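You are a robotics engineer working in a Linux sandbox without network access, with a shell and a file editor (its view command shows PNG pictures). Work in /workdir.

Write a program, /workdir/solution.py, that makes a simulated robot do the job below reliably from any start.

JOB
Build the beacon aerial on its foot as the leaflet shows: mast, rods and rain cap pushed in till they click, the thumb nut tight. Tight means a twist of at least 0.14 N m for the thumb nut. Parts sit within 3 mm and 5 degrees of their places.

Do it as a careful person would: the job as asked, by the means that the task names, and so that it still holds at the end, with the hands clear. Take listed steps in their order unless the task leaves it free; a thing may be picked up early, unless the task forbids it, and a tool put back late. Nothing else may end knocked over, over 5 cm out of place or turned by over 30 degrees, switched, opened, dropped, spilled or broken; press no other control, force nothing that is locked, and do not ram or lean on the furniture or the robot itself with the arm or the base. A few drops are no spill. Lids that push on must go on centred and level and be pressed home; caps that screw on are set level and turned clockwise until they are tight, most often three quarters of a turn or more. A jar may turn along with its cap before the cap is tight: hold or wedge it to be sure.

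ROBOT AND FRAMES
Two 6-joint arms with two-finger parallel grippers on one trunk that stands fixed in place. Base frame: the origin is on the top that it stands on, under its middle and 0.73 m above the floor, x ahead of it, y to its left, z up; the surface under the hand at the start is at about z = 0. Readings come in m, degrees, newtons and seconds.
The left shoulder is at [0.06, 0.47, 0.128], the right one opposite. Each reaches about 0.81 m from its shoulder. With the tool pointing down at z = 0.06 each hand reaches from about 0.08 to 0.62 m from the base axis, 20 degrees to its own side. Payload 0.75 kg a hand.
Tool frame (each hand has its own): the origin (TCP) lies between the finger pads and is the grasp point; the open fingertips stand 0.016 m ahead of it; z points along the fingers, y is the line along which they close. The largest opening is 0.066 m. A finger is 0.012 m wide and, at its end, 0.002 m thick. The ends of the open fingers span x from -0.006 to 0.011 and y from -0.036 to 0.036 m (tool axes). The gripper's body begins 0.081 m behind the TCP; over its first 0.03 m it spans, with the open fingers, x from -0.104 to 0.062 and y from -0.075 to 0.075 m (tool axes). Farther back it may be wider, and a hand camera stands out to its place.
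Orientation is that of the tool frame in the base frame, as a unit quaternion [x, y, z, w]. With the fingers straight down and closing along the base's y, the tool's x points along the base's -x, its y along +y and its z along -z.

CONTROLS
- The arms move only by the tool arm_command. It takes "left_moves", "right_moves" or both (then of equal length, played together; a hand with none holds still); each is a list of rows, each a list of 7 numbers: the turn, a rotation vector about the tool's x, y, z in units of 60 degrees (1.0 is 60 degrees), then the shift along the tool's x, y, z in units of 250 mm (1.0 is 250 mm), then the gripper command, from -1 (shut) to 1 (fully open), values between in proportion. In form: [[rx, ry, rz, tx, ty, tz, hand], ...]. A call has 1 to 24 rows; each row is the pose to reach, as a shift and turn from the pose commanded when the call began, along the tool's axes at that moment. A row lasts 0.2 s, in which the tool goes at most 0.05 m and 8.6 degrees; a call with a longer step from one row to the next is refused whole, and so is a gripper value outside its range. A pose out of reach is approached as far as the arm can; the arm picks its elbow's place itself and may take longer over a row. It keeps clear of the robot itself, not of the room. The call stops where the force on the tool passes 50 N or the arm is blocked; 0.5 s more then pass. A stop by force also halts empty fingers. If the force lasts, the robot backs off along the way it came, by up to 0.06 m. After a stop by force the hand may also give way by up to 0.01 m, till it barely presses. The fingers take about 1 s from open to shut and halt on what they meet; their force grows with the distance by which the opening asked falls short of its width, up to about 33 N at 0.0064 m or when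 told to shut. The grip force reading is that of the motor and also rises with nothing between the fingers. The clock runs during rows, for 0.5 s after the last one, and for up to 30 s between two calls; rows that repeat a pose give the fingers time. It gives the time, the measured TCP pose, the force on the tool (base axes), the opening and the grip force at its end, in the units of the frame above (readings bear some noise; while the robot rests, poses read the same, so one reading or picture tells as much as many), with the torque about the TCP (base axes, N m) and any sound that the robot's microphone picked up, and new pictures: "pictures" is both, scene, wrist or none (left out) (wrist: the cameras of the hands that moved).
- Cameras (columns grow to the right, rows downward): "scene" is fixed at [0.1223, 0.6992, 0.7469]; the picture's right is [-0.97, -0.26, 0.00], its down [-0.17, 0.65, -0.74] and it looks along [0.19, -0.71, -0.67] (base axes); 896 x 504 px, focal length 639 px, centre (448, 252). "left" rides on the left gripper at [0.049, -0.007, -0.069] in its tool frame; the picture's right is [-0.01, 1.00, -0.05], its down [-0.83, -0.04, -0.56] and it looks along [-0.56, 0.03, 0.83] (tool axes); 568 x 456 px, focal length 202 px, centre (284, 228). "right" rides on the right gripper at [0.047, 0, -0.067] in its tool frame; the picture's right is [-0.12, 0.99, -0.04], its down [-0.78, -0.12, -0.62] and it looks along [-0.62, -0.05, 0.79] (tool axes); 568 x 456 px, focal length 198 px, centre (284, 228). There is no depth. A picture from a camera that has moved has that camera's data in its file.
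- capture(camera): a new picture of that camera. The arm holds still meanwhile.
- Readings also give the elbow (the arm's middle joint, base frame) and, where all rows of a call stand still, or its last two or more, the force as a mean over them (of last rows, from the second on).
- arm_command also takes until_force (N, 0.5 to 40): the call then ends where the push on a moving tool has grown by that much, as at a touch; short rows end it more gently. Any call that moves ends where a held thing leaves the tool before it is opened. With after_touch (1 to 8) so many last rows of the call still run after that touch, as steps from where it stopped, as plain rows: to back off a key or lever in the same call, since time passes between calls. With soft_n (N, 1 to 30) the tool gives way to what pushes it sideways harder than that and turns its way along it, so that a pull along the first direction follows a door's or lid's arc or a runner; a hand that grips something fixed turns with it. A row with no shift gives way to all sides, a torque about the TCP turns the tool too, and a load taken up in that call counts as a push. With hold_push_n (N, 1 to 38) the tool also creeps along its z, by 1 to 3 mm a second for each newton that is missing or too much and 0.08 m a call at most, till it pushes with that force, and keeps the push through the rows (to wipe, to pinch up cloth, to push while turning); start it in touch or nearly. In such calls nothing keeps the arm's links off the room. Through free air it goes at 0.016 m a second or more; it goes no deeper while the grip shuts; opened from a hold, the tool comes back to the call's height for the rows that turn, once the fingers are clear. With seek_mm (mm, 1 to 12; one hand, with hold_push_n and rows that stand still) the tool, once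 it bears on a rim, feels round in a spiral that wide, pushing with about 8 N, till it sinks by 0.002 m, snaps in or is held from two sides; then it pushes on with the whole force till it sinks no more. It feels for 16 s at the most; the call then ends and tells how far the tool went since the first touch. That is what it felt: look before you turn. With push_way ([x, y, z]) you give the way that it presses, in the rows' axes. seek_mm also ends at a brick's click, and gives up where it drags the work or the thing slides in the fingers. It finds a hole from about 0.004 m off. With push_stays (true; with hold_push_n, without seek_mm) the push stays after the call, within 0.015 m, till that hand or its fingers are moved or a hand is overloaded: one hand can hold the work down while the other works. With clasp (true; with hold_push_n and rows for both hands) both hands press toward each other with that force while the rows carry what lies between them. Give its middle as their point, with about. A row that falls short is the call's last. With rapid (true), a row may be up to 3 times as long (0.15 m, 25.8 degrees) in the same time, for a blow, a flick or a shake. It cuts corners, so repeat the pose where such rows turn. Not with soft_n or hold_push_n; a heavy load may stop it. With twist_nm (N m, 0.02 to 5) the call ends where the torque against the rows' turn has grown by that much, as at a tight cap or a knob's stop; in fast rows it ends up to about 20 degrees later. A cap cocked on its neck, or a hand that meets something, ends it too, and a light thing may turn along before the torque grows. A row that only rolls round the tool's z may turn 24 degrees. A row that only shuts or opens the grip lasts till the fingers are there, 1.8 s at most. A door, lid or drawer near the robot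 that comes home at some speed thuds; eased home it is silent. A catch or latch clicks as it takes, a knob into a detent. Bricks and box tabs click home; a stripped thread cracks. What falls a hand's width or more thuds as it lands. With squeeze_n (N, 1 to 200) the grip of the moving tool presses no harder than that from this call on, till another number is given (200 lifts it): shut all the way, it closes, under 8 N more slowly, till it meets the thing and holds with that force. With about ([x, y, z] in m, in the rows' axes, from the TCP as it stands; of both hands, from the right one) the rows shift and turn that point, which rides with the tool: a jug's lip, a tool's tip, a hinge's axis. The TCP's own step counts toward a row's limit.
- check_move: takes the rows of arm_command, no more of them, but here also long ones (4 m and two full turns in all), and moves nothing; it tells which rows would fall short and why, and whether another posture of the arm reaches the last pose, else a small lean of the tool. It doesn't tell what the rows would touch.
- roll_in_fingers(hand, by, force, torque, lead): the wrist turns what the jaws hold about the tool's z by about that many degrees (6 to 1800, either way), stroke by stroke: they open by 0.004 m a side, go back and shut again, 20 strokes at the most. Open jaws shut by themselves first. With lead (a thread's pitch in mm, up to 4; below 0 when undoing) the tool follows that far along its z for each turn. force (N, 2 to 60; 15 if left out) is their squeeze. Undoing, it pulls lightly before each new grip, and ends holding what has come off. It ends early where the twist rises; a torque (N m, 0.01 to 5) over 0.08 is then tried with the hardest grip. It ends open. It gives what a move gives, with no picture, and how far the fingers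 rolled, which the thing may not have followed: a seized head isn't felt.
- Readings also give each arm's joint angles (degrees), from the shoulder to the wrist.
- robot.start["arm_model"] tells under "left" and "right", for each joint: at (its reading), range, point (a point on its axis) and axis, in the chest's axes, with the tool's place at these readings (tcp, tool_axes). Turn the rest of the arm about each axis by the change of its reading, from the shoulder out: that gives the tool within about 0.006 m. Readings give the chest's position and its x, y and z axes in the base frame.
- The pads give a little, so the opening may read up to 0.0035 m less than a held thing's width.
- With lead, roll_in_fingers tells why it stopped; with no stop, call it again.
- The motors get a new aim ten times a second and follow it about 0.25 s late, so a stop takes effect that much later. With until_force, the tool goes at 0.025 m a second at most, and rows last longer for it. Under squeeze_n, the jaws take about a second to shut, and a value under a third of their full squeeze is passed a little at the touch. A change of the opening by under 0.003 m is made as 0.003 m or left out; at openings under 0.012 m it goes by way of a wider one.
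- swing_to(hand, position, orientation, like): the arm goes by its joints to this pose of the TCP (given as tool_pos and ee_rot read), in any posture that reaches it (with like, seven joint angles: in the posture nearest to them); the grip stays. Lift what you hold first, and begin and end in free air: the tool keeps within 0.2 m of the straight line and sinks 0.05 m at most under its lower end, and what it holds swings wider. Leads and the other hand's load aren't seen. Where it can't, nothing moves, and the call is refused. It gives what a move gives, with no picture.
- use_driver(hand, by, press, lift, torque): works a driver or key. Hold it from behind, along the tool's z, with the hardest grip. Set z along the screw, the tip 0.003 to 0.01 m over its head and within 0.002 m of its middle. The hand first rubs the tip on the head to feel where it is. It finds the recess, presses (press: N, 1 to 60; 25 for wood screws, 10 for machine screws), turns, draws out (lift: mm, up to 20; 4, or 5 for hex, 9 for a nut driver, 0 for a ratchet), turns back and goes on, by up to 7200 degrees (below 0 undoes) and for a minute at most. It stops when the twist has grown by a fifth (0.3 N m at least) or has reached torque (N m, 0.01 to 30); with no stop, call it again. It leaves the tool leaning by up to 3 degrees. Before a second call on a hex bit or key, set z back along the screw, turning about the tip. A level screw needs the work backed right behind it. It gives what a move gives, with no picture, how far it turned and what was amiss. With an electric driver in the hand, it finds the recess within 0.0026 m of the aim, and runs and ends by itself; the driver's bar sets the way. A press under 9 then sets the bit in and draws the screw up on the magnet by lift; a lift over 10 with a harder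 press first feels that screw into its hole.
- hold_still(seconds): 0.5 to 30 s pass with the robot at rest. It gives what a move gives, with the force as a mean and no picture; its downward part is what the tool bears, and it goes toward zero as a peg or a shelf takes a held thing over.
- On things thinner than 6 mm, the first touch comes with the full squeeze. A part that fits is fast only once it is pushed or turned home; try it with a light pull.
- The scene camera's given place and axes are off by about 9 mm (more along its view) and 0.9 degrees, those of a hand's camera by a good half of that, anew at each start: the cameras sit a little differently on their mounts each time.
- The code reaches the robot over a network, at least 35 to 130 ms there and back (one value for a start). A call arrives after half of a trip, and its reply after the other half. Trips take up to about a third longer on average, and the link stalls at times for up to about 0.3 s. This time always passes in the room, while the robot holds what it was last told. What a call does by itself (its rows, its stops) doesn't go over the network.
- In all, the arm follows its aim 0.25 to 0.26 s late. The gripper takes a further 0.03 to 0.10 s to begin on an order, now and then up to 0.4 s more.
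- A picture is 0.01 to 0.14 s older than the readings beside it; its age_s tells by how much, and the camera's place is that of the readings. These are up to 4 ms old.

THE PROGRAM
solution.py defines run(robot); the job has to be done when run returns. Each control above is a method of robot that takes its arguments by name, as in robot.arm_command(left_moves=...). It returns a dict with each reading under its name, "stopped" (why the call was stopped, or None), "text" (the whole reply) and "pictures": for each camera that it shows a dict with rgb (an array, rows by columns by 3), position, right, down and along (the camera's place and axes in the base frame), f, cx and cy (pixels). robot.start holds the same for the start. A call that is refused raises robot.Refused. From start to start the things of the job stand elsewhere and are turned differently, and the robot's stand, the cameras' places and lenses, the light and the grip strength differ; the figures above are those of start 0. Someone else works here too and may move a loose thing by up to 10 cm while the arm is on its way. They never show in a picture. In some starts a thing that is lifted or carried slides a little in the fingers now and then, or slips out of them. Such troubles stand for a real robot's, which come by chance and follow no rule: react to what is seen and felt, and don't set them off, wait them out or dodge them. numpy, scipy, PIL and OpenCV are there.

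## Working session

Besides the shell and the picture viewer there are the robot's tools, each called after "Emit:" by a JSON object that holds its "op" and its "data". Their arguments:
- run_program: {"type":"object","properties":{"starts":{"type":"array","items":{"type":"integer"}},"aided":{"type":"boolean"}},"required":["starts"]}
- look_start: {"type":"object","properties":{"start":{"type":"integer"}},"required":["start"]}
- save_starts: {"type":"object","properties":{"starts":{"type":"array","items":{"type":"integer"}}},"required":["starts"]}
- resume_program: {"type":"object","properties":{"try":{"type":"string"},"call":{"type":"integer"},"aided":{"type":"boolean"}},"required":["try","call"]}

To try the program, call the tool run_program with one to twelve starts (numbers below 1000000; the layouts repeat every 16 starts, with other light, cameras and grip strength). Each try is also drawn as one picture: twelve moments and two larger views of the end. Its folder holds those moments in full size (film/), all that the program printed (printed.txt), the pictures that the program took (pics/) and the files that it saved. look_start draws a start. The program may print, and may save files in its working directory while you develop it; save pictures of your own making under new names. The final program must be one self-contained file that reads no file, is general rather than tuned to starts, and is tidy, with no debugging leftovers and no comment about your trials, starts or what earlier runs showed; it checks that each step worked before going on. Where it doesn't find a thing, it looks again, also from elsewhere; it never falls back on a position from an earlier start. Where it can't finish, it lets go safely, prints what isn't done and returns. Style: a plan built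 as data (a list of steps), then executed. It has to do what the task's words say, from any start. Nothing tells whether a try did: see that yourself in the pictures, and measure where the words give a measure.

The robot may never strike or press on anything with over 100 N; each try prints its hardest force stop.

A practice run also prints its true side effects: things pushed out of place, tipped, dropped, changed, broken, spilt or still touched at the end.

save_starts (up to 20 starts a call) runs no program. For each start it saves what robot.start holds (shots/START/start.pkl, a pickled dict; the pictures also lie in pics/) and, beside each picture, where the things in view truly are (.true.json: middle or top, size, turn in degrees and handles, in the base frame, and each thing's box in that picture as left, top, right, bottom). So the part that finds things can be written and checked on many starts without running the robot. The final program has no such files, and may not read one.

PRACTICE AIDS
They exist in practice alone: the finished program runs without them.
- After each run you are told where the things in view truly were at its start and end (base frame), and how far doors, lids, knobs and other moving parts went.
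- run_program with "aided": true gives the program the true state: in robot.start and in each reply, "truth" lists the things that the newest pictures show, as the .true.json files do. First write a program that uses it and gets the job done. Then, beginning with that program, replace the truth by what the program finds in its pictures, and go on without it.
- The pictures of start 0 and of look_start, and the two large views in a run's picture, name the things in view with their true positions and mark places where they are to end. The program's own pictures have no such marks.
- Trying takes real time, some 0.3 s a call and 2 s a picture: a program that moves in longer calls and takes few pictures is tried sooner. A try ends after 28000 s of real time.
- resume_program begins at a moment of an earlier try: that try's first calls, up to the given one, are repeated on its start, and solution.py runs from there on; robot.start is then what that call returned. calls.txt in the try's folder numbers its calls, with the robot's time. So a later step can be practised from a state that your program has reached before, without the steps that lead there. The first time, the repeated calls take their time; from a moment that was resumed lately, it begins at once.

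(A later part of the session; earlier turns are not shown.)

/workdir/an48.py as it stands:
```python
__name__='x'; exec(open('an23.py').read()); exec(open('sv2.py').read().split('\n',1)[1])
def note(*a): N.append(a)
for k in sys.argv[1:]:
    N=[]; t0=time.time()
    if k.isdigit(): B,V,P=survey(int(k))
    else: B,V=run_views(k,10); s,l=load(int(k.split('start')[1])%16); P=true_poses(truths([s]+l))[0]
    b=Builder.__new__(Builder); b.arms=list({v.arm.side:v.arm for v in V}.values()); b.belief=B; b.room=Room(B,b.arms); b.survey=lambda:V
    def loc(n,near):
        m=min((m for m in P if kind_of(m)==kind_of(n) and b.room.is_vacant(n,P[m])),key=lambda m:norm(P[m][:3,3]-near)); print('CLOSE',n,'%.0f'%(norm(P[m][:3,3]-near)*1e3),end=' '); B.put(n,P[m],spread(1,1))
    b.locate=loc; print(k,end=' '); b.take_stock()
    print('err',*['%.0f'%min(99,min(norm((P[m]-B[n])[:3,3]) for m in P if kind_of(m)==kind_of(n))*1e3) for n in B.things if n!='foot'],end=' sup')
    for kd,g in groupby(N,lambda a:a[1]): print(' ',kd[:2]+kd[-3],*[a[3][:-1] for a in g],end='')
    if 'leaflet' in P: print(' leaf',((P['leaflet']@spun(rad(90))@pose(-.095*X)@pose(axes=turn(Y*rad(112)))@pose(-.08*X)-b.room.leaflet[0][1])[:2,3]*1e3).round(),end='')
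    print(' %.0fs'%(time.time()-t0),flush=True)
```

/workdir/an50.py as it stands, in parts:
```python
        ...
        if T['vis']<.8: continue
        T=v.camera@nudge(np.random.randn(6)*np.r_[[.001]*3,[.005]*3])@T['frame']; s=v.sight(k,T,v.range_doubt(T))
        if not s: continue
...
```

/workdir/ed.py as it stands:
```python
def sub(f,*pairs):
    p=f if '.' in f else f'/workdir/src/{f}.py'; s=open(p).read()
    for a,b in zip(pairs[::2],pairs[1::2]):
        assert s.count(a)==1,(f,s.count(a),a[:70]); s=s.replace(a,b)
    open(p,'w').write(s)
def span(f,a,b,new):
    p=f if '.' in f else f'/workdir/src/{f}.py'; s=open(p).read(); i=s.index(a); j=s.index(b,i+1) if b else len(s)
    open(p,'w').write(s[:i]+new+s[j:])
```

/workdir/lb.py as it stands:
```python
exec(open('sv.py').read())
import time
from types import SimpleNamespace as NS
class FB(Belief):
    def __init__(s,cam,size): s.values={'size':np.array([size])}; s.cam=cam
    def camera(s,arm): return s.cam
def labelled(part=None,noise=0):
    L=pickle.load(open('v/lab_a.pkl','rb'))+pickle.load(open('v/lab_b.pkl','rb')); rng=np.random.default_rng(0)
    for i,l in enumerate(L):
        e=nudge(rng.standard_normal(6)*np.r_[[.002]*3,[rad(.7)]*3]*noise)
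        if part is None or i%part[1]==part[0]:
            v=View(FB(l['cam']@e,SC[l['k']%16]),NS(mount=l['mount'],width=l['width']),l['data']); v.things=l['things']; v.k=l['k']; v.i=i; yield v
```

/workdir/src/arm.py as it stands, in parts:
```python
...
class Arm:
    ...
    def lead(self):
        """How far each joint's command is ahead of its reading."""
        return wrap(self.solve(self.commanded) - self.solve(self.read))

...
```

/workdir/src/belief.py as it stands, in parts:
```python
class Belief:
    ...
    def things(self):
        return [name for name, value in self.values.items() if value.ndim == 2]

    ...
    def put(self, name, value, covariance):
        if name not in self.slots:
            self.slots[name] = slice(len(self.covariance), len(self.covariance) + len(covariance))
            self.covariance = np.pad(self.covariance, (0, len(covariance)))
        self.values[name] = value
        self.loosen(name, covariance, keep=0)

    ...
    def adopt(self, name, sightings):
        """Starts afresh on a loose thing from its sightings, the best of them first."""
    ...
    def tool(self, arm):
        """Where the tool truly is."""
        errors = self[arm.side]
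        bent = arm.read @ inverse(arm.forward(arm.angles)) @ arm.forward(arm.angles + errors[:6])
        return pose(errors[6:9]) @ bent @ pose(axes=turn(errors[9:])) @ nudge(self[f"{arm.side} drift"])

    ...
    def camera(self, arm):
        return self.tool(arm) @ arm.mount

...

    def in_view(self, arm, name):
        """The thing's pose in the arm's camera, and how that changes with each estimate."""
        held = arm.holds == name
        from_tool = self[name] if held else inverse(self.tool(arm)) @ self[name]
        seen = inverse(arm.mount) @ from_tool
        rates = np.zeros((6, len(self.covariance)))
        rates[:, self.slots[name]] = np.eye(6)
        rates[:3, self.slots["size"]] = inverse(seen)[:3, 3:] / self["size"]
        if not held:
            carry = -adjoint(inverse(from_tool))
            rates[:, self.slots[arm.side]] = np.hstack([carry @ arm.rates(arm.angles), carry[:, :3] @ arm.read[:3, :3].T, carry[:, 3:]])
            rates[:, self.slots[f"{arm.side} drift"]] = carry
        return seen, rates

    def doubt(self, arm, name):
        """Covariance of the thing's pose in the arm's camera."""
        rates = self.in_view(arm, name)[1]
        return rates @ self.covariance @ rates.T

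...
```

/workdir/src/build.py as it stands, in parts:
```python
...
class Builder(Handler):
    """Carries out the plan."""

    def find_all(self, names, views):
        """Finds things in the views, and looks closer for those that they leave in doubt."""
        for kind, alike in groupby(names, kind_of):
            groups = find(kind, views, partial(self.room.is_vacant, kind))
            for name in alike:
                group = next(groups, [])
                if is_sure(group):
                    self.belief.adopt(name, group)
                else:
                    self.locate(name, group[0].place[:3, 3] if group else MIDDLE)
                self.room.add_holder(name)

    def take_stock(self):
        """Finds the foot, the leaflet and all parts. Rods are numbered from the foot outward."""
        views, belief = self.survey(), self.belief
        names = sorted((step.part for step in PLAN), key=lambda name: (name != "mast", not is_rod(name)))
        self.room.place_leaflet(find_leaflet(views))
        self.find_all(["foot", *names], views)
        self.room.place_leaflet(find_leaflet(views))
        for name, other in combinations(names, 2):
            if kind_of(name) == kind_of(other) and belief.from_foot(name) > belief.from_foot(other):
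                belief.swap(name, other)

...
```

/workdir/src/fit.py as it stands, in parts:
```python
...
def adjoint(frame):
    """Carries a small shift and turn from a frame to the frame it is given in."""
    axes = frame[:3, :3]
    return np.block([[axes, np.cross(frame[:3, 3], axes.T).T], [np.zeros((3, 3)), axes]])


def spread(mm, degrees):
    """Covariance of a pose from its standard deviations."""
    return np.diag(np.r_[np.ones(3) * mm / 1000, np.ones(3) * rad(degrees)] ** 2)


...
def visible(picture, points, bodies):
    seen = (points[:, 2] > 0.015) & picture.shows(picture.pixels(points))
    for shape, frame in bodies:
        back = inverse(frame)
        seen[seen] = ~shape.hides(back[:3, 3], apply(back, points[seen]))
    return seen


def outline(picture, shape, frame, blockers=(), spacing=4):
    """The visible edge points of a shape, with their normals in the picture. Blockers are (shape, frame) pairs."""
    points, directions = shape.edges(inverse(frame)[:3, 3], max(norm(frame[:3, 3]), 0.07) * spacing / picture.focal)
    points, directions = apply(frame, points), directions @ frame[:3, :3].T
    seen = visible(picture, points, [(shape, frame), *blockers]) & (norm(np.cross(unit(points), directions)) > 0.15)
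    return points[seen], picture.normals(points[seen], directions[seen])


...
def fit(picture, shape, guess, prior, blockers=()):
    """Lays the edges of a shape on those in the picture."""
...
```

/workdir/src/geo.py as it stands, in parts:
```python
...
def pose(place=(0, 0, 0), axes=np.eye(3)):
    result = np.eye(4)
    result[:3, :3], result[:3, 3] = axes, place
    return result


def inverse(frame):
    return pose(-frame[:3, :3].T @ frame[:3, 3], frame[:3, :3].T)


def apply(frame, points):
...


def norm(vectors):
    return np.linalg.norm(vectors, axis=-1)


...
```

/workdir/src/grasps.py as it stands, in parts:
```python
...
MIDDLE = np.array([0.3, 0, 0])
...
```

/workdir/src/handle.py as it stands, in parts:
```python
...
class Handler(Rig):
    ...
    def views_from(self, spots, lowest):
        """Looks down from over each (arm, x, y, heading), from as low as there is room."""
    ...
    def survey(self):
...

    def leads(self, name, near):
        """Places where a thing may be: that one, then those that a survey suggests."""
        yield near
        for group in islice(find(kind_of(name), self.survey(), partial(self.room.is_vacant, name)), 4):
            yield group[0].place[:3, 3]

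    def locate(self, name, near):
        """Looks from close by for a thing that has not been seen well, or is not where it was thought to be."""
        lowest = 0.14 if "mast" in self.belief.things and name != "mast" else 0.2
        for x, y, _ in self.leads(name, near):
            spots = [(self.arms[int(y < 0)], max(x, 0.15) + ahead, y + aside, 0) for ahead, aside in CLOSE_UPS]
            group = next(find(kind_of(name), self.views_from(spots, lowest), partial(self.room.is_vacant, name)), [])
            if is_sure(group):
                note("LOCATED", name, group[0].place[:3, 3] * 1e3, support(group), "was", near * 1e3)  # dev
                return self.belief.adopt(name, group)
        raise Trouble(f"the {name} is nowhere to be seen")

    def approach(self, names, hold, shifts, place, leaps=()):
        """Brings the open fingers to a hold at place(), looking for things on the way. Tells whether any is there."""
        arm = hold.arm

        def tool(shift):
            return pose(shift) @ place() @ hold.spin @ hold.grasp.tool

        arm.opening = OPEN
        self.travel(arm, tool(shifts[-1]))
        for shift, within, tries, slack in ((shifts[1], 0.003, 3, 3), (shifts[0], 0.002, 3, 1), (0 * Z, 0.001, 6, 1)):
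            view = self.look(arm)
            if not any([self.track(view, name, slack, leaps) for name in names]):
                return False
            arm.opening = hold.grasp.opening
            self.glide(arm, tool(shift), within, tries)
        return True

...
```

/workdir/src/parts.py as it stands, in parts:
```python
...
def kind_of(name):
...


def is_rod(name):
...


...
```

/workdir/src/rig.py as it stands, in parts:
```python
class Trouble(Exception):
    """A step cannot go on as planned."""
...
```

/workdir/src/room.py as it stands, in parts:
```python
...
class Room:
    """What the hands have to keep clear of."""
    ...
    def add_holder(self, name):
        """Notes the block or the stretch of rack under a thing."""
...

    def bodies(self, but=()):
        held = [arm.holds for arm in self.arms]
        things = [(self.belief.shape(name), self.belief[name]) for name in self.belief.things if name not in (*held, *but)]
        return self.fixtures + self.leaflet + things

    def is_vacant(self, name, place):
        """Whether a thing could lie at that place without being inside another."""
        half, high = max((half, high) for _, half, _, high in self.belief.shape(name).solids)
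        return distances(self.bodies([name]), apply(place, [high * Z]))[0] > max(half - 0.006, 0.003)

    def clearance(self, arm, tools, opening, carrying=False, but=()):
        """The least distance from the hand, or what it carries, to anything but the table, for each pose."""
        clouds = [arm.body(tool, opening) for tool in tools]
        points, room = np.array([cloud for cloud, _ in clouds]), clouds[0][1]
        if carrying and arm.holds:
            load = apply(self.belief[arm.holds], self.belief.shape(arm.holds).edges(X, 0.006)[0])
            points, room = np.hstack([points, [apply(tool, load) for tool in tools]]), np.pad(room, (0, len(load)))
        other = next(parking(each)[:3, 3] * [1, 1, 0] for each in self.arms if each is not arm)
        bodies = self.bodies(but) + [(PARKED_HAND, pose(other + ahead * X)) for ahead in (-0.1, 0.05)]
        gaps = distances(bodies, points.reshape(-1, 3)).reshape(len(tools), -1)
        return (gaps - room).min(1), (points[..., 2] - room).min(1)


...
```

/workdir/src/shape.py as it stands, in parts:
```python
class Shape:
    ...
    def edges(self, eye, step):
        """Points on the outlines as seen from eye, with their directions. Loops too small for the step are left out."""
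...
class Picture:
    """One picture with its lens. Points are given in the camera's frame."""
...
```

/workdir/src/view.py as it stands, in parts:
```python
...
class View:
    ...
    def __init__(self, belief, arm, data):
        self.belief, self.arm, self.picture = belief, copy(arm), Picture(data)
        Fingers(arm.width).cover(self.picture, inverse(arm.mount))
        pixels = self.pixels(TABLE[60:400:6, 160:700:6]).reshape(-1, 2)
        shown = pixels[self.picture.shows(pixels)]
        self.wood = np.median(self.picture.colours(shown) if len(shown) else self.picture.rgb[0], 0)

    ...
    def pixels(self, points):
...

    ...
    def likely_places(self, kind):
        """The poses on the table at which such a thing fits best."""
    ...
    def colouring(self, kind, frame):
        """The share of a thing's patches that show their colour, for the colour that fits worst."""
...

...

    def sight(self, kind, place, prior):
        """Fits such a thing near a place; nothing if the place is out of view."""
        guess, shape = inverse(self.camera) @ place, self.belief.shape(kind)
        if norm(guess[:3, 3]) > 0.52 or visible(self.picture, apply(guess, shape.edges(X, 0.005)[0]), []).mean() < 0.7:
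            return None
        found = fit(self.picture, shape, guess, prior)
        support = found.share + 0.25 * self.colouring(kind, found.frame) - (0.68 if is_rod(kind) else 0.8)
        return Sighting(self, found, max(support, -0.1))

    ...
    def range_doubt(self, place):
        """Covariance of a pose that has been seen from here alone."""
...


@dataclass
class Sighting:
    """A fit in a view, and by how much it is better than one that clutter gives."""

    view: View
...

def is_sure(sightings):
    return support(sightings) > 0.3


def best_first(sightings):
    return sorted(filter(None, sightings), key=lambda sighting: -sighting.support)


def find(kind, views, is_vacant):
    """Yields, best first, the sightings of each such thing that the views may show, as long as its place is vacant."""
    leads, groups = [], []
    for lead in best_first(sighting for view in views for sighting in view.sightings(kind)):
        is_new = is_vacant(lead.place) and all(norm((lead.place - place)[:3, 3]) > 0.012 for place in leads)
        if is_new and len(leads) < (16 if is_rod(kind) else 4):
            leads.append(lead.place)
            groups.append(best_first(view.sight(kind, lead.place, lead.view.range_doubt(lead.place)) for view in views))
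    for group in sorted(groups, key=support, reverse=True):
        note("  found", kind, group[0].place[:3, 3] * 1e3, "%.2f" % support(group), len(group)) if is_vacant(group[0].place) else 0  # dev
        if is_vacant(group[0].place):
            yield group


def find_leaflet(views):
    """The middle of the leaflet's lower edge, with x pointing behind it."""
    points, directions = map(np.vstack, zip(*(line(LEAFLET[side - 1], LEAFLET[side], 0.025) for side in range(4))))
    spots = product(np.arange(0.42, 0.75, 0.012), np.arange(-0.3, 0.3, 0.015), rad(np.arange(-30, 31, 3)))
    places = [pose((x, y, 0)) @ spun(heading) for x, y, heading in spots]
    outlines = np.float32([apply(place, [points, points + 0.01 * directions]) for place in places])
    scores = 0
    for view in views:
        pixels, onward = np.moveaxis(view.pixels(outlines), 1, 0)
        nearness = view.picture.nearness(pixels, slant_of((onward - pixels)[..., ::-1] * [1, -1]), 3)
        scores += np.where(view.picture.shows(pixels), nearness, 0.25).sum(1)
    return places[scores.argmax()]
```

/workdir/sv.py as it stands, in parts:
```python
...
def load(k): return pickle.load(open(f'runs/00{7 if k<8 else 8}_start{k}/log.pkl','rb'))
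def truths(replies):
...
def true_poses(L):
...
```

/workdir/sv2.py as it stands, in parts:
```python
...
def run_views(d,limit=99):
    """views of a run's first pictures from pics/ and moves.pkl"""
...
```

```bash
cd /workdir && python3 - <<'EOF'
from ed import *
span('belief','    def in_view(self','    def doubt(','''    def error_rates(self, arm, place):
        """How the pose in the arm's camera of what rests at a place changes with each estimate of the arm's errors."""
        rates, carry = np.zeros((6, len(self.covariance))), -adjoint(inverse(place) @ self.tool(arm))
        rates[:, self.slots[arm.side]] = np.c_[carry @ arm.rates(arm.angles), carry[:, :3] @ arm.read[:3, :3].T, carry[:, 3:]]
        rates[:, self.slots[f"{arm.side} drift"]] = carry
        return rates

    def in_view(self, arm, name):
        """The thing's pose in the arm's camera, and how that changes with each estimate."""
        held = arm.holds == name
        seen = inverse(arm.mount if held else self.camera(arm)) @ self[name]
        rates = self.error_rates(arm, self[name]) * (not held)
        rates[:, self.slots[name]] = np.eye(6)
        rates[:3, self.slots["size"]] = inverse(seen)[:3, 3:] / self["size"]
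        return seen, rates

''')
span('view','    def sight(self','\n\n@dataclass\nclass Sighting','''    def doubt(self, place, other):
        """Covariance, for another view, of a pose that has been seen from here alone."""
        ray = np.r_[apply(inverse(place), self.camera[:3, 3]), 0, 0, 0]
        rates = self.belief.error_rates(self.arm, place) - self.belief.error_rates(other.arm, place)
        return spread(2, 3) + np.outer(ray, ray) * 0.025 ** 2 + rates @ self.belief.covariance @ rates.T

    def sight(self, kind, place, source):
        """Fits such a thing near a place that the source view suggests; nothing if the place is out of view."""
        guess, shape = inverse(self.camera) @ place, self.belief.shape(kind)
        if norm(guess[:3, 3]) > 0.52 or visible(self.picture, apply(guess, shape.edges(X, 0.005)[0]), []).mean() < 0.7:
            return None
        found = fit(self.picture, shape, guess, source.doubt(place, self))
        support = found.share + 0.25 * self.colouring(kind, found.frame) - (0.68 if is_rod(kind) else 0.8)
        return Sighting(self, found, max(support, -0.1))

    def sightings(self, kind):
        """Everything in the picture that has the edges and the colour of such a thing."""
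        for place in self.likely_places(kind)[:10 if is_rod(kind) else 3]:
            sighting = self.sight(kind, place, self)
            if sighting and sighting.support > 0:
                yield sighting
''')
sub('view','view.sight(kind, lead.place, lead.view.range_doubt(lead.place))','view.sight(kind, lead.place, lead.view)')
sub('an50.py','v.range_doubt(T)','v')
EOF
(python3 an48.py 0 1 2 3 4 5 6 7 runs/025_start5 > /tmp/a.txt 2>&1 & python3 an48.py 8 9 10 11 12 13 14 15 runs/025_start10 > /tmp/b.txt 2>&1; wait); cat /tmp/a.txt /tmp/b.txt
```

```text
0 err 3 2 2 3 2 2 2 2 2 3 1 2 1 sup  foo 2.8  maa 0.8  rer 1.2 1.2 1.0 0.4  dir 1.6 1.4 1.3 1.1  reh 1.7  feh 0.4  thn 2.2  rac 2.8 leaf [-2. -6.] 31s
1 CLOSE dipole rod 3 7 CLOSE dipole rod 4 8 err 8 10 9 10 10 0 0 8 7 8 9 8 8 sup  foo 2.0  maa 0.6  rer 0.9 0.9 0.7 0.4  dir 0.7 0.5 0.2 0.1  reh 1.5  feh 0.7  thn 0.6  rac 2.7 leaf [4. 4.] 28s
2 Traceback (most recent call last):
  File "/workdir/an48.py", line 10, in <module>
    b.locate=loc; print(k,end=' '); b.take_stock()
                                    ~~~~~~~~~~~~^^
  File "<string>", line 370, in take_stock
  File "<string>", line 362, in find_all
  File "/workdir/an48.py", line 9, in loc
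    m=min((m for m in P if kind_of(m)==kind_of(n) and b.room.is_vacant(n,P[m])),key=lambda m:norm(P[m][:3,3]-near)); print('CLOSE',n,'%.0f'%(norm(P[m][:3,3]-near)*1e3),end=' '); B.put(n,P[m],spread(1,1))
ValueError: min() iterable argument is empty
8 CLOSE dipole rod 1 4 CLOSE dipole rod 2 1 CLOSE dipole rod 3 2 CLOSE dipole rod 4 5 err 3 4 4 27 6 0 0 0 0 1 4 2 5 sup  foo 2.5  maa 0.9  rer 1.7 1.5 1.5 1.4  dir 0.2 0.2 0.1 0.1  reh 0.9  feh 1.1  thn 0.3  rac 3.8 leaf [-2. 12.] 31s
9 CLOSE mast 6 err 0 2 3 2 3 4 5 6 7 4 4 3 4 sup  foo 1.4  maa 0.1  rer 1.3 1.0 0.9 0.8  dir 0.8 0.7 0.6 0.5  reh 1.5  feh 1.1  thn 1.9  rac 2.3 29s
10 err 4 4 4 4 5 3 3 3 3 3 4 4 3 sup  foo 2.1  maa 1.3  rer 1.1 1.0 1.0 0.7  dir 1.8 1.8 1.0 0.6  reh 0.7  feh 1.0  thn 0.6  rac 3.3 leaf [11.  6.] 30s
11 err 6 8 9 8 9 5 4 3 3 7 8 6 6 sup  foo 2.9  maa 0.8  rer 1.3 1.2 0.9 0.8  dir 1.2 1.1 0.7 0.6  reh 1.9  feh 2.4  thn 2.0  rac 1.6 leaf [-13.  10.] 30s
12 err 8 3 3 2 2 6 6 6 7 5 3 4 6 sup  foo 3.6  maa 1.1  rer 0.9 0.6 0.6 0.4  dir 1.3 0.9 0.7 0.6  reh 2.3  feh 2.1  thn 2.2  rac 2.1 29s
13 CLOSE dipole rod 4 8 err 4 3 3 3 3 4 5 5 0 4 3 3 6 sup  foo 2.9  maa 1.2  rer 1.2 0.9 0.9 0.9  dir 0.6 0.4 0.4 0.1  reh 2.2  feh 1.9  thn 0.7  rac 2.5 leaf [-1. -1.] 29s
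14 CLOSE reflector rod 3 7 CLOSE reflector rod 4 11 err 4 9 7 0 0 5 4 4 5 5 5 6 6 sup  foo 2.9  maa 1.0  rer 0.5 0.3 0.1 0.0  dir 1.7 1.5 1.0 0.9  reh 3.1  feh 0.8  thn 1.6  rac 2.9 leaf [-6. -2.] 31s
15 err 1 1 1 1 3 1 1 1 1 1 1 0 0 sup  foo 3.1  maa 1.0  rer 1.1 1.1 0.9 0.5  dir 1.7 1.4 1.2 1.1  reh 1.8  feh 1.0  thn 2.5  rac 1.6 30s
runs/025_start10 err 2 3 2 2 3 1 2 2 4 1 2 1 1 sup  foo 1.2  maa 1.1  rer 1.1 0.9 0.6 0.4  dir 1.2 1.1 1.0 0.7  reh 0.3  feh 0.7  thn 0.7  rac 2.5 leaf [-1.  6.] 24s
```

```bash
cd /workdir && cat > an51.py <<'EOF'
__name__='x'; exec(open('an23.py').read()); exec(open('sv2.py').read().split('\n',1)[1])
def note(*a): pass
rows=[]
for a in sys.argv[1:]:
    k,kind=a.split(':'); B,V,P=survey(int(k)); R=Room(B,list({v.arm.side:v.arm for v in V}.values()))
    for n in('foot','mast'):
        if n!=kind: B.adopt(n,next(find(n,V,lambda p:True)))
    gs=[]
    for i,g in zip(range(4 if is_rod(kind) else 1),find(kind,V,partial(R.is_vacant,kind))):
        B.adopt(f'{kind} {i+1}',g); gs.append(g); print(k,(B[f'{kind} {i+1}'][:3,3]*1e3).round(),B[f'{kind} {i+1}'][:3,2].round(2),[(V.index(s.view),round(s.support,2)) for s in g])
    for n in P:
        if kind_of(n)==kind: print('true',(P[n][:3,3]*1e3).round(),P[n][:3,2].round(2))
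    ims=[]
    for v in ([s.view for s in gs[0]]*5)[:5]:
        px=np.vstack([v.picture.pixels(outline(v.picture,B.shape(kind),s.fit.frame,spacing=2)[0]) for g in gs for s in g if s.view is v]); c=(px.min(0)+px.max(0))/2; z=160/(np.ptp(px,axis=0).max()*.65)
        im=cv2.warpAffine(v.picture.rgb,np.array([[z,0,160-z*c[0]],[0,z,160-z*c[1]]]),(320,320)).astype(np.uint8)
        for p in (px-c)*z+160: im[int(p[1]),int(p[0])]=(0,255,0)
        ims.append(im)
    rows.append(np.hstack(ims))
Image.fromarray(np.vstack(rows)).save('v/a.png')
EOF
rm -f v/a.png; python3 an51.py "8:reflector rod" "2:reflector rod" "8:dipole rod" "9:mast" | sed 's/np.float64//g'
```

```text
8 [232.  51.  20.] [ 1.   -0.09 -0.01] [(5, (0.42)), (1, (0.31)), (7, (0.26)), (4, (0.25)), (8, (0.22)), (10, (0.21)), (0, (0.16)), (3, (-0.09))]
8 [241.  75.   2.] [ 1.   -0.06  0.02] [(6, (0.46)), (5, (0.4)), (10, (0.28)), (4, (0.17)), (8, (0.13)), (0, (0.07)), (3, (0.02))]
8 [231.  51.  21.] [ 1.   -0.09  0.01] [(1, (0.3)), (7, (0.28)), (5, (0.28)), (10, (0.24)), (4, (0.21)), (8, (0.2)), (0, (0.12)), (3, -0.1)]
8 [240. 166.  17.] [ 1.   -0.05  0.04] [(6, (0.34)), (5, (0.29)), (8, (0.26)), (4, (0.25)), (3, (0.16)), (0, (0.14))]
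true [235. 167.  23.] [ 1.   -0.05  0.  ]
true [233. 129.  23.] [ 1.   -0.05  0.  ]
true [231.  91.  23.] [ 1.   -0.05  0.  ]
true [228.  53.  23.] [ 1.   -0.05  0.  ]
2 [270. 263.  24.] [ 0.81 -0.58 -0.05] [(1, (0.26)), (3, (0.23)), (8, (0.18)), (2, (0.17)), (5, (0.15)), (6, (0.11)), (4, (0.08))]
2 [294. 294.  24.] [ 0.81 -0.59 -0.04] [(6, (0.24)), (8, (0.18)), (3, (0.16)), (1, (0.16)), (5, (0.16)), (4, (0.14)), (2, (0.01)), (0, (-0.04))]
2 [317. 325.  25.] [ 0.82 -0.56 -0.09] [(8, (0.27)), (3, (0.18)), (5, (0.14)), (6, (0.13)), (1, (0.1)), (4, (0.09)), (2, (0.06)), (0, (-0.03))]
2 [341. 356.  25.] [ 0.82 -0.57 -0.07] [(5, (0.28)), (3, (0.18)), (2, (0.17)), (8, (0.16)), (6, (0.16)), (0, (-0.03)), (1, (-0.03))]
true [337. 357.  24.] [ 0.8 -0.6  0. ]
true [313. 326.  24.] [ 0.8 -0.6  0. ]
true [289. 294.  24.] [ 0.8 -0.6  0. ]
true [265. 263.  24.] [ 0.8 -0.6  0. ]
8 [ 164. -405.   18.] [ 1.   -0.02  0.  ] [(9, (0.29)), (11, (0.04)), (1, (-0.01))]
8 [ 164. -442.   21.] [ 1.   -0.03 -0.  ] [(11, (0.18))]
8 [ 163. -482.   17.] [ 1.   -0.02  0.01] [(11, (0.16))]
8 [ 161. -520.   18.] [ 1.   -0.02  0.01] [(11, (0.14))]
true [ 164. -404.   23.] [ 1.   -0.02  0.  ]
true [ 163. -442.   23.] [ 1.   -0.02  0.  ]
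true [ 163. -481.   23.] [ 1.   -0.02  0.  ]
true [ 162. -519.   23.] [ 1.   -0.02  0.  ]
9 [ 482. -319.    0.] [0. 0. 1.] [(1, (0.18)), (11, (0.01))]
true [ 485. -315.    8.] [0. 0. 1.]
```

View /workdir/v/a.png

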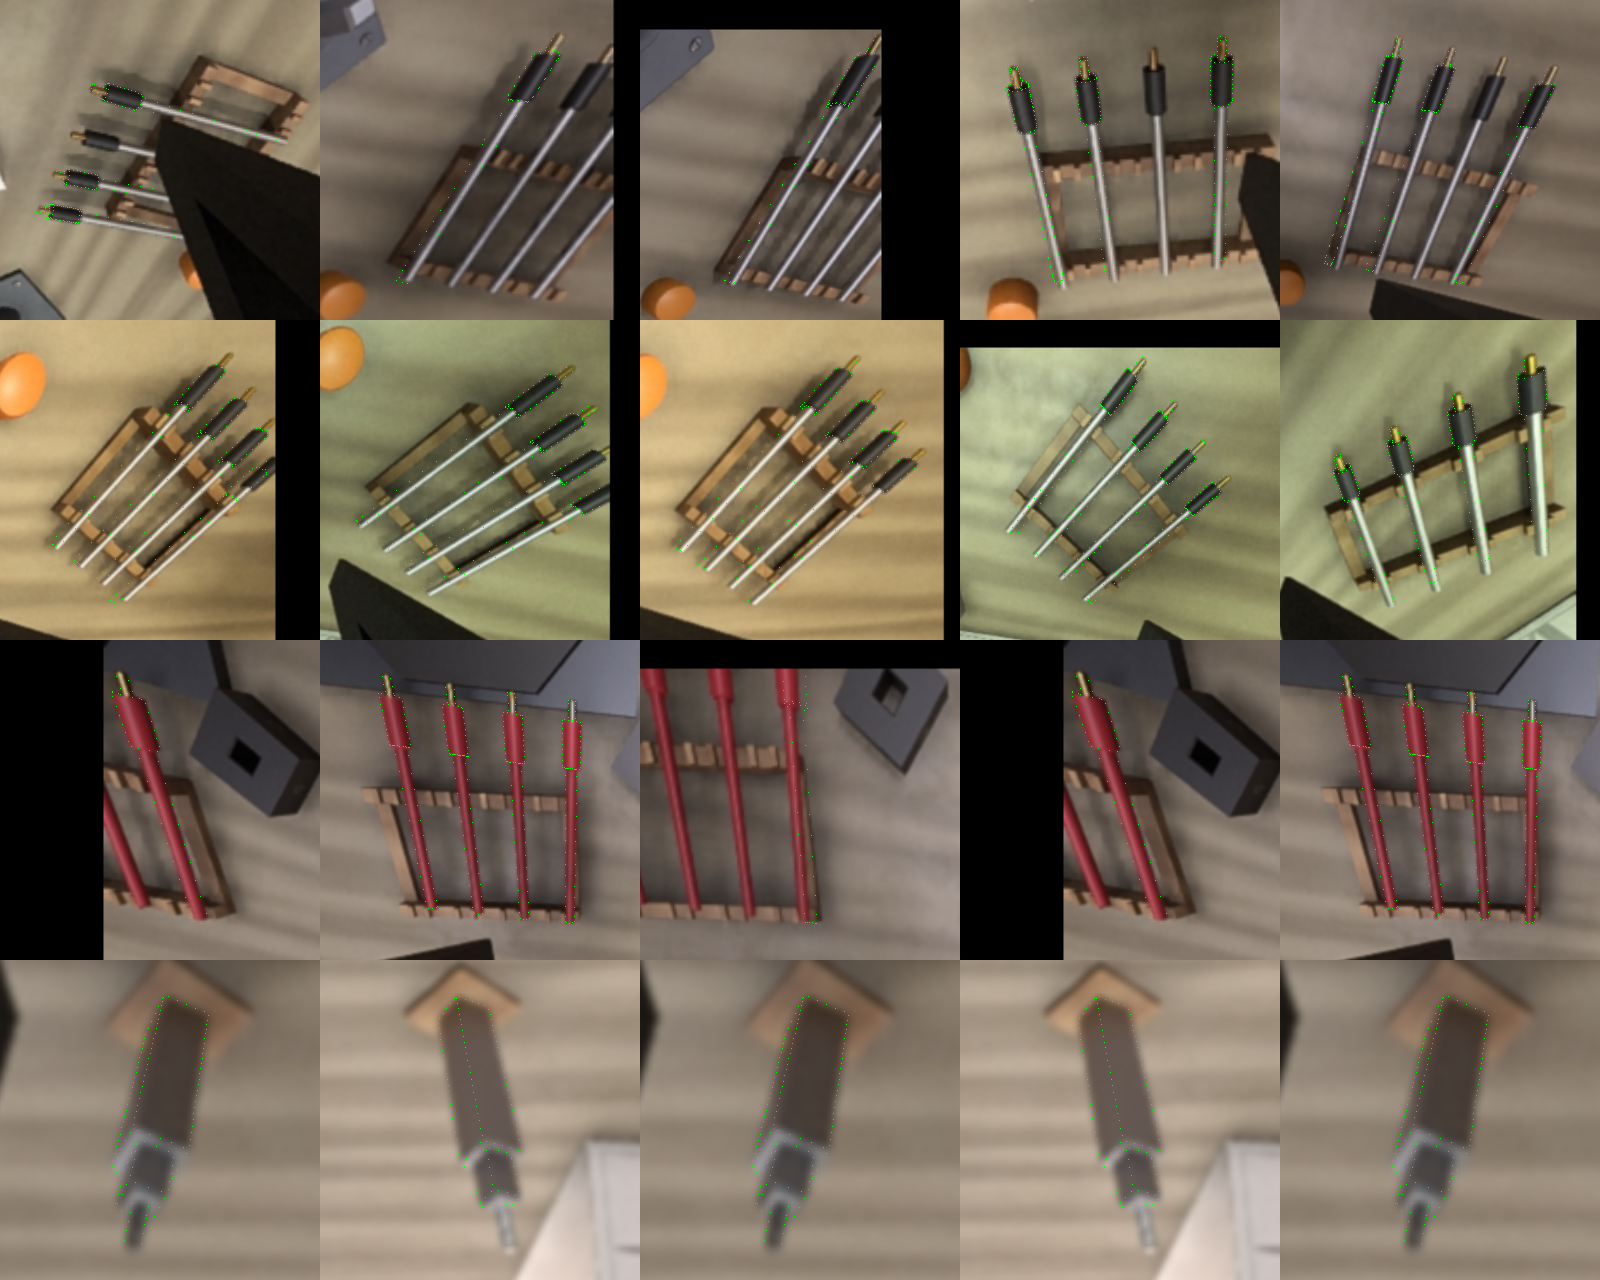

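```bash
cd /workdir && python3 - <<'EOF'
from ed import *
span('view','    def sight(self','\n\n@dataclass\nclass Sighting','''    def is_clear(self, kind, place, bodies):
        """Whether such a thing would be in plain view at a place: neither behind nor right before any of the bodies."""
        back = inverse(self.camera)
        points = 1.1 * apply(back @ place, self.belief.shape(kind).edges(apply(inverse(back @ place), 0 * Z), 0.005)[0])
        blockers = [(shape, back @ frame) for shape, frame in bodies]
        return norm(points).min() < 0.55 and visible(self.picture, points, blockers).mean() > 0.7

    def sight(self, kind, place, source):
        """Fits such a thing near a place that the source view suggests."""
        found = fit(self.picture, self.belief.shape(kind), inverse(self.camera) @ place, source.doubt(place, self))
        support = found.share + 0.25 * self.colouring(kind, found.frame) - (0.68 if is_rod(kind) else 0.8)
        return Sighting(self, found, max(support, -0.1))

    def sightings(self, kind):
        """Everything in the picture that has the edges and the colour of such a thing."""
        if kind not in self.seen:
            self.seen[kind] = [self.sight(kind, place, self) for place in self.likely_places(kind)[:10 if is_rod(kind) else 3]]
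        return [sighting for sighting in self.seen[kind] if sighting.support > 0]
''')
sub('view','self.belief, self.arm, self.picture = belief, copy(arm), Picture(data)','self.belief, self.arm, self.picture, self.seen = belief, copy(arm), Picture(data), {}')
span('view','def best_first(','def find_leaflet','''def find(kind, views, bodies):
    """Groups of sightings, one for each such thing that the views may show beside the known bodies. The best come first."""
    def clear(sightings):
        return sorted((each for each in sightings if each.view.is_clear(kind, each.place, bodies)),
                      key=lambda each: -each.support)

    leads = []
    for lead in clear(sighting for view in views for sighting in view.sightings(kind)):
        if all(norm((lead.place - other.place)[:3, 3]) > 0.012 for other in leads):
            leads.append(lead)
    groups = [clear(view.sight(kind, lead.place, lead.view) for view in views if view.is_clear(kind, lead.place, bodies))
              for lead in leads[:5]]
    return sorted(filter(None, groups), key=support, reverse=True)


''')
span('room','    def is_vacant(','    def clearance(','')
span('handle','    def leads(','    def approach(','''    def leads(self, name, near):
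        """Places where a thing may be: that one, then those that a survey suggests."""
        yield near
        for group in find(kind_of(name), self.survey(), self.room.bodies([name])):
            yield group[0].place[:3, 3]

    def locate(self, name, near, views=()):
        """Finds a thing in the views; if they leave doubt, from close by: at their best lead or near a place, and so on."""
        lowest = 0.14 if "mast" in self.belief.things and name != "mast" else 0.2
        groups = find(kind_of(name), views, self.room.bodies([name]))
        leads = self.leads(name, groups[0][0].place[:3, 3] if groups else near)
        while not groups or support(groups[0]) < 0.3:
            lead = next(leads, None)
            if lead is None:
                raise Trouble(f"the {name} is nowhere to be seen")
            note("CLOSER", name, lead * 1e3, [round(support(g), 2) for g in groups])  # dev
            spots = [(self.arms[int(lead[1] < 0)], max(lead[0], 0.15) + x, lead[1] + y, 0) for x, y in CLOSE_UPS]
            groups = find(kind_of(name), self.views_from(spots, lowest), self.room.bodies([name]))
        note("  found" if views else "LOCATED", name, groups[0][0].place[:3, 3] * 1e3, "%.2f" % support(groups[0]), "was", near * 1e3)  # dev
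        self.belief.adopt(name, groups[0])

''')
sub('view','''def is_sure(sightings):
    return support(sightings) > 0.3


''','')
span('build','    def find_all(','    def take_stock','')
sub('build','''        self.find_all(["foot", *names], views)
''','''        for name in ("foot", *names):
            self.locate(name, MIDDLE, views)
            self.room.add_holder(name)
''')
open('an48.py','w').write('''__name__='x'; exec(open('an23.py').read()); exec(open('sv2.py').read().split('\\n',1)[1])
for k in sys.argv[1:]:
    N=[]; t0=time.time()
    if k.isdigit(): B,V,P=survey(int(k))
    else: B,V=run_views(k,10 if '025' in k else 12); s,l=load(int(k.split('start')[1])%16); P=true_poses(truths([s]+l))[0]
    b=Builder.__new__(Builder); b.arms=list({v.arm.side:v.arm for v in V}.values()); b.belief=B; b.room=Room(B,b.arms); b.survey=lambda:V
    def loc(n,near,views):
        g=find(kind_of(n),V,b.room.bodies([n])); N.append((kind_of(n),'%.1f'%support(g[0]) if g else 'NONE'))
        if g: B.adopt(n,g[0])
        else: B.put(n,pose((9,9,9)),spread(1,1))
    b.locate=loc; print(k,end=' '); b.take_stock()
    print('err',*['%.0f'%min(99,min(norm((P[m]-B[n])[:3,3]) for n in B.things if kind_of(m)==kind_of(n))*1e3) for m in B.things if m!='foot'],end=' sup')
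    for kd,g in groupby(N,lambda a:a[0]): print(' ',kd[:2]+kd[-3],*[a[1] for a in g],end='')
    print(' %.0fs'%(time.time()-t0),flush=True)
''')
EOF
(python3 an48.py 0 1 2 3 4 5 6 7 runs/025_start5 > /tmp/a.txt 2>&1 & python3 an48.py 8 9 10 11 12 13 14 15 runs/025_start10 > /tmp/b.txt 2>&1; wait); cat /tmp/a.txt /tmp/b.txt
```

```text
0 err 2 3 3 3 3 1 1 3 2 2 1 1 1 sup  foo 2.8  maa 0.9  rer 1.2 1.3 0.6 0.4  dir 1.6 1.3 1.2 1.1  reh 1.7  feh 0.4  thn 2.4  rac 2.9 34s
1 err 8 12 10 10 10 8 7 8 7 6 9 11 9 sup  foo 2.0  maa 0.7  rer 1.0 0.8 0.4 0.3  dir 0.8 0.5 0.2 0.1  reh 1.6  feh 0.8  thn 0.3  rac 2.3 33s
2 err 7 5 6 7 8 9 9 9 9 7 99 8 7 sup  foo 3.9  maa 1.8  rer 1.2 1.2 1.1 1.0  dir 1.6 1.6 1.2 0.9  reh 0.6  feh NONE  thn 0.6  rac 2.9 34s
3 err 5 5 5 5 5 6 6 10 8 4 4 4 5 sup  foo 2.9  maa 1.3  rer 1.1 1.1 1.0 0.9  dir 1.0 1.1 0.8 0.4  reh 1.2  feh 1.4  thn 1.4  rac 2.0 34s
4 err 1 2 3 3 3 1 1 2 2 0 1 2 1 sup  foo 2.4  maa 1.4  rer 1.4 1.2 1.1 1.1  dir 1.5 1.5 1.5 1.3  reh 2.2  feh 1.0  thn 2.1  rac 2.9 37s
5 err 4 42 4 5 3 5 4 5 6 2 6 1 3 sup  foo 2.2  maa 1.7  rer 0.4 0.1 0.1 NONE  dir 1.1 1.2 0.9 0.3  reh 1.5  feh 0.4  thn 1.6  rac 3.9 35s
6 err 5 3 4 3 3 5 4 5 38 4 5 4 3 sup  foo 3.5  maa 1.2  rer 1.4 0.7 0.6 0.4  dir 0.9 0.9 0.7 NONE  reh 3.1  feh 1.4  thn 1.3  rac 2.9 35s
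7 err 3 5 4 4 4 3 3 3 4 4 3 3 3 sup  foo 3.2  maa 0.6  rer 1.1 0.9 0.7 0.5  dir 0.6 0.7 0.6 0.4  reh 1.9  feh 1.0  thn 1.8  rac 2.5 34s
runs/025_start5 err 3 6 2 2 6 4 4 4 5 2 5 1 3 sup  foo 1.7  maa 1.2  rer 0.3 0.3 0.2 0.1  dir 1.1 0.8 0.9 0.6  reh 1.1  feh 0.5  thn 1.1  rac 2.5 29s
8 err 5 8 7 6 7 3 0 1 39 2 6 3 6 sup  foo 2.9  maa 1.0  rer 1.8 1.6 1.3 0.8  dir 0.3 0.3 0.2 0.3  reh 1.0  feh 1.2  thn 0.4  rac 3.5 33s
9 err 5 3 3 3 2 4 5 5 6 5 2 2 4 sup  foo 1.5  maa 0.2  rer 1.3 1.3 1.2 0.9  dir 0.8 0.7 0.6 0.4  reh 1.5  feh 1.2  thn 1.9  rac 2.2 35s
10 err 3 4 4 3 3 2 3 3 3 3 4 3 3 sup  foo 2.2  maa 1.3  rer 1.2 0.8 0.6 0.6  dir 1.7 1.6 1.1 0.8  reh 0.8  feh 1.0  thn 0.8  rac 2.9 31s
11 err 5 8 9 9 8 5 5 3 3 7 7 6 5 sup  foo 2.9  maa 0.9  rer 1.3 1.2 1.1 0.9  dir 1.2 1.1 0.7 0.6  reh 1.9  feh 2.5  thn 1.7  rac 1.7 35s
12 err 8 2 4 3 5 6 7 7 7 6 3 5 7 sup  foo 3.3  maa 1.2  rer 0.8 1.1 0.6 0.5  dir 1.2 0.9 0.7 0.7  reh 2.4  feh 2.1  thn 2.5  rac 2.1 40s
13 err 4 2 2 2 2 4 4 5 7 4 3 3 6 sup  foo 3.0  maa 1.1  rer 1.0 1.0 0.9 0.5  dir 0.6 0.4 0.4 0.1  reh 2.3  feh 2.0  thn 0.7  rac 2.6 35s
14 err 4 8 10 7 9 5 4 4 5 6 5 6 6 sup  foo 2.9  maa 1.1  rer 0.6 0.5 0.2 0.3  dir 1.6 1.5 1.2 1.1  reh 3.6  feh 0.8  thn 1.6  rac 3.0 33s
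15 err 2 2 1 1 1 2 2 2 2 1 1 1 1 sup  foo 2.5  maa 1.1  rer 1.2 1.4 1.0 0.7  dir 1.7 1.8 1.3 1.1  reh 1.9  feh 0.6  thn 2.6  rac 1.7 34s
runs/025_start10 err 4 4 4 4 4 3 3 3 4 3 3 3 3 sup  foo 1.2  maa 1.1  rer 1.2 0.7 0.7 0.5  dir 1.2 1.1 1.0 0.7  reh 0.4  feh 0.7  thn 0.6  rac 2.5 28s
```

```bash
cd /workdir && python3 - <<'EOF'
from ed import *
span('room','    def bodies(','    def clearance(','''    def things(self, but=()):
        held = [arm.holds for arm in self.arms]
        return [(self.belief.shape(name), self.belief[name]) for name in self.belief.things if name not in (*held, *but)]

    def bodies(self, but=()):
        return self.fixtures + self.leaflet + self.things(but)

''')
s=open('src/handle.py').read().replace('self.room.bodies([name])','self.room.things([name])').replace('support(groups[0]) < 0.3','support(groups[0][1:]) < 0.15'); open('src/handle.py','w').write(s)
sub('build','''        for name in ("foot", *names):
            self.locate(name, MIDDLE, views)
''','''        self.locate("foot", MIDDLE, views)
        for name in names:
            self.locate(name, belief[belief.things[-1]][:3, 3], views)
''')
sub('an48.py','b.room.bodies','b.room.things','support(g[0])','support(g[0][1:])')
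EOF
(python3 an48.py 0 1 2 3 4 5 6 7 runs/025_start5 > /tmp/a.txt 2>&1 & python3 an48.py 8 9 10 11 12 13 14 15 runs/025_start10 > /tmp/b.txt 2>&1; wait); cat /tmp/a.txt /tmp/b.txt | cut -c1-60; cat dbg.py; cat mk.py lg.sh
```

```text
0 err 2 3 3 3 3 1 1 3 2 2 1 1 1 sup  foo 2.5  maa 0.7  rer 0
1 err 8 12 10 10 10 8 7 8 7 6 9 11 9 sup  foo 1.7  maa 0.4  
2 err 7 5 6 7 8 8 9 9 9 99 99 7 6 sup  foo 3.5  maa 1.5  rer
3 err 5 5 5 5 5 6 6 10 8 4 4 4 5 sup  foo 2.5  maa 0.9  rer 
4 err 1 2 3 3 3 1 1 2 2 0 1 2 1 sup  foo 2.0  maa 1.1  rer 0
5 err 4 42 4 5 3 5 4 5 6 2 6 1 3 sup  foo 1.9  maa 1.4  rer 
6 err 5 3 3 3 3 5 4 5 8 4 5 4 3 sup  foo 3.1  maa 0.9  rer 0
7 err 3 5 4 4 4 3 3 3 4 4 3 3 3 sup  foo 2.8  maa 0.3  rer 0
runs/025_start5 err 3 6 2 2 6 4 4 4 5 2 5 1 3 sup  foo 1.4  
8 err 5 8 7 6 7 3 0 1 39 2 6 3 6 sup  foo 2.5  maa 0.6  rer 
9 err 5 3 3 3 2 4 5 5 6 5 2 2 4 sup  foo 1.1  maa 0.0  rer 0
10 err 3 4 4 3 3 2 3 3 3 3 4 3 3 sup  foo 1.8  maa 1.0  rer 
11 err 5 8 9 9 8 5 5 3 3 7 7 6 5 sup  foo 2.5  maa 0.6  rer 
12 err 8 2 4 3 5 6 7 7 7 6 3 5 7 sup  foo 3.0  maa 1.0  rer 
13 err 4 2 2 2 2 4 4 5 7 4 3 3 6 sup  foo 2.6  maa 0.8  rer 
14 err 4 8 10 7 9 5 4 4 5 6 5 6 6 sup  foo 2.5  maa 0.7  rer
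15 err 2 2 1 1 1 2 1 2 1 1 1 1 1 sup  foo 2.1  maa 0.8  rer 
runs/025_start10 err 4 4 4 4 4 3 3 3 4 3 3 3 3 sup  foo 0.9 


# ---- development hooks
import pickle, base64, zlib, traceback
np.set_printoptions(precision=1, suppress=True, linewidth=200)
_log = open('log.txt', 'w'); _n = [0]; _t = [0]; _views = []; _truth = [[]]
def note(*a): print('[%d %.0fs]' % (_n[0], _t[0]), *a, file=_log, flush=True)
_take = Rig.take
def _take2(self, reply):
    _n[0] += 1; _t[0] = reply['time_s']
    if reply.get('pictures'): _truth[0] = reply.get('truth', [])
    extra = [l for l in reply['text'].split('\n') if l.strip() and not l.startswith(('time_s', 'left_', 'right_', 'chest', 'stops so far')) and 'icture' not in l and 'joints allow' not in l]
    if extra: note('TEXT', extra)
    return _take(self, reply)
Rig.take = _take2
_last = [None]
def report(b, tag, step):
    d = b.offset(step); note(tag, step.part, d[:3, 3] * 1e3, np.degrees(turn_vector(d @ nearest_spin(step.part, d, np.eye(4)))))
def truth_of(name): return [(t['yaw'], t['foot_top_z'][0]) for t in _truth[0] if t['name'] == name]
_track = Rig.track
def _track2(self, view, name, *a, **k):
    ok = _track(self, view, name, *a, **k); shape, guess, f, bl = _last[0]; d = twist(inverse(guess) @ f.frame); p = view.picture
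    note('  track', name, 'ok' if ok else 'NO', '%.2f/%d' % (f.share, f.count), d[:3] * 1e3, np.degrees(d[3:]), 's %.3f' % self.belief['size'][0])
    if not hasattr(view, 'im'):
        view.im = cv2.resize((255 * (p.rgb[:, :, ::-1] / 255) ** .7).astype(np.uint8), None, fx=2, fy=2, interpolation=cv2.INTER_CUBIC)
        view.rec = dict(data=view.data, mount=view.arm.mount, width=view.arm.width, holds=view.arm.holds, side=view.arm.side, fits={}, truth=_truth[0])
    for q in p.pixels(outline(p, shape, f.frame, bl)[0]): cv2.circle(view.im, tuple(np.rint(q * 2 + .5).astype(int).tolist()), 1, (0, 255, 0) if ok else (0, 0, 255), -1)
    view.rec['fits'][name] = dict(frame=f.frame, guess=guess, share=f.share, size=f.size, blockers=[(s.solids, fr) for s, fr in bl]); view.rec['camera'] = view.camera
    cv2.imwrite('o%04d.jpg' % view.n, view.im); pickle.dump(view.rec, open('v%04d.pkl' % view.n, 'wb'))
    return ok
Rig.track = _track2
_vinit = View.__init__
def _vinit2(self, belief, arm, data): _vinit(self, belief, arm, data); self.data = data; self.n = _n[0]
View.__init__ = _vinit2
def checkpoint(b, index):
    plain = lambda bodies: [(s.__dict__, f) for s, f in bodies]
    rest = {k: v for k, v in b.__dict__.items() if k not in ('robot', 'arms', 'belief', 'room', 'views', 'hold')}
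    rest['hold'] = b.hold and (b.arms.index(b.hold.arm), b.hold.grasp.__dict__, b.hold.spin)
    pickle.dump(dict(n=_n[0], index=index, arms=[a.__dict__ for a in b.arms], belief=b.belief.__dict__, fixtures=plain(b.room.fixtures), racks=plain(b.room.racks), rest=rest), open('state%d.pkl' % index, 'wb'))
    note('CHECKPOINT', index)
def restore(robot, blob):
    s = pickle.loads(zlib.decompress(base64.b64decode(blob)))
    def make(cls, d): o = cls.__new__(cls); o.__dict__.update(d); return o
    b = make(Builder, s['rest']); b.robot = robot; b.arms = [make(Arm, {**Arm(d['side'], pickle.loads(MODEL)).__dict__, **d}) for d in s['arms']]; b.belief = make(Belief, s['belief']); b.room = Room(b.belief, b.arms)
    b.room.fixtures, b.room.racks = ([(make(Shape, dict(d, blunt=[])), f) for d, f in s[k]] for k in ('fixtures', 'racks')); _n[0] = s['n']
    h = s['rest'].get('hold'); b.hold = h and Hold(b.arms[h[0]], make(Grasp, h[1]), h[2], 0, 0)
    for a in b.arms: old = a.read; a.take(robot.start); note('restore off', (a.read - old)[:3, 3] * 1e3)
    return b, s['index']
_play = Rig.play; _moves = []
def _play2(self, arm, poses, **k):
    try: return _play(self, arm, poses, **k)
    finally:
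        _moves.append(dict(n=_n[0], side=arm.side, cmd=arm.solve(poses[-1]), q=arm.solve(arm.read), angles=arm.angles, force=arm.force, rows=len(poses), holds=arm.holds, read=arm.read))
        if len(_moves) % 20 == 0: pickle.dump(_moves, open('moves.pkl', 'wb'))
Rig.play = _play2
"""python3 mk.py driver.py [statefile]  -> dev solution.py ;  python3 mk.py -> final"""
import sys,base64,zlib,pickle
ORDER='geo shape fit parts arm belief view room paths grasps rig handle build'.split()
s=''.join(open(f'src/{n}.py').read() for n in ORDER)
if len(sys.argv)>1:
    s+=open('dbg.py').read(); st=None
    if len(sys.argv)>2: raw=open(sys.argv[2],'rb').read(); st=base64.b64encode(zlib.compress(raw)); print('resume at call',pickle.loads(raw)['n'])
    m=pickle.load(open('shots/4/start.pkl','rb'))
    for p in m['pictures'].values(): p['rgb']=[[[0]*3]*8]*8
    s+=f'STATE={st!r}\nMODEL={pickle.dumps(m)!r}\n'+open(sys.argv[1]).read()+'''
_run=run
def run(robot):
    try: _run(robot)
    except Exception: note('CRASH',traceback.format_exc())
'''
else: s=''.join(l for l in s.splitlines(True) if not l.rstrip().endswith('# dev'))
open('solution.py','w').write(s); compile(s,'solution.py','exec'); print(len(s.split('\n')),'lines')
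#!/bin/bash
# digest: only what is unusual
for d in "$@"; do echo "== $d"; grep -A30 CRASH $d/log.txt | tail -8; grep "ASIDE\|TRY.*False\|TROUBLE\|FAILED\|DONE\|LOCATED\|PRESS\|STROKE\|TEXT\|route\| NO " $d/log.txt | grep -v "\['heard: snap'\]\|torque grew\|TRY \(reflector hub\|feed hub\|thumb nut\).* gap -\?[0-7]\.[0-9] \|spare -[0-9]$" | sed 's/; the commanded pose is now the measured one//' | cut -c1-150 | head -${N:-40}; done
```

```bash
cd /workdir && python3 - <<'EOF'
from ed import *
sub('an51.py',"next(find(n,V,lambda p:True))","find(n,V,R.things())[0]","""zip(range(4 if is_rod(kind) else 1),find(kind,V,partial(R.is_vacant,kind)))""","((i,find(kind,V,R.things())) for i in range(4 if is_rod(kind) else 2))","        B.adopt(f'{kind} {i+1}',g);","        if not g: continue\n        g=g[0]; B.adopt(f'{kind} {i+1}',g);","round(s.support,2))","round(s.support,2),round(s.fit.share,2))")
EOF
rm -f v/a.png; python3 an51.py "2:reflector hub" "2:feed hub" "0:feed hub" | sed 's/np.float64//g'
```

```text
2 [512.  64.   0.] [-0. -0.  1.] [(3, (0.21), (0.98)), (7, (0.18), (0.88)), (0, (0.16), (0.9)), (8, (0.08), (0.82)), (9, (0.07), (0.81)), (4, (0.06), (0.8))]
2 [108. 290.  -0.] [-0. -0.  1.] [(5, (0.42), (0.97)), (4, (0.22), (0.77))]
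true [102. 291.   0.] [0. 0. 1.]
2 [512.  64.  -0.] [ 0. -0.  1.] [(3, (0.29), (0.84)), (0, (0.28), (0.83)), (4, (0.23), (0.81)), (8, (0.19), (0.74)), (7, (0.14), (0.72)), (9, (0.14), (0.75))]
true [508.  64.   0.] [0. 0. 1.]
0 [220. 180.   0.] [-0.  0.  1.] [(3, (0.19), (0.77)), (6, (0.16), (0.71)), (5, (0.06), (0.61)), (4, (0.05), (0.63)), (0, (0.03), (0.58))]
true [221. 179.   0.] [0. 0. 1.]
```

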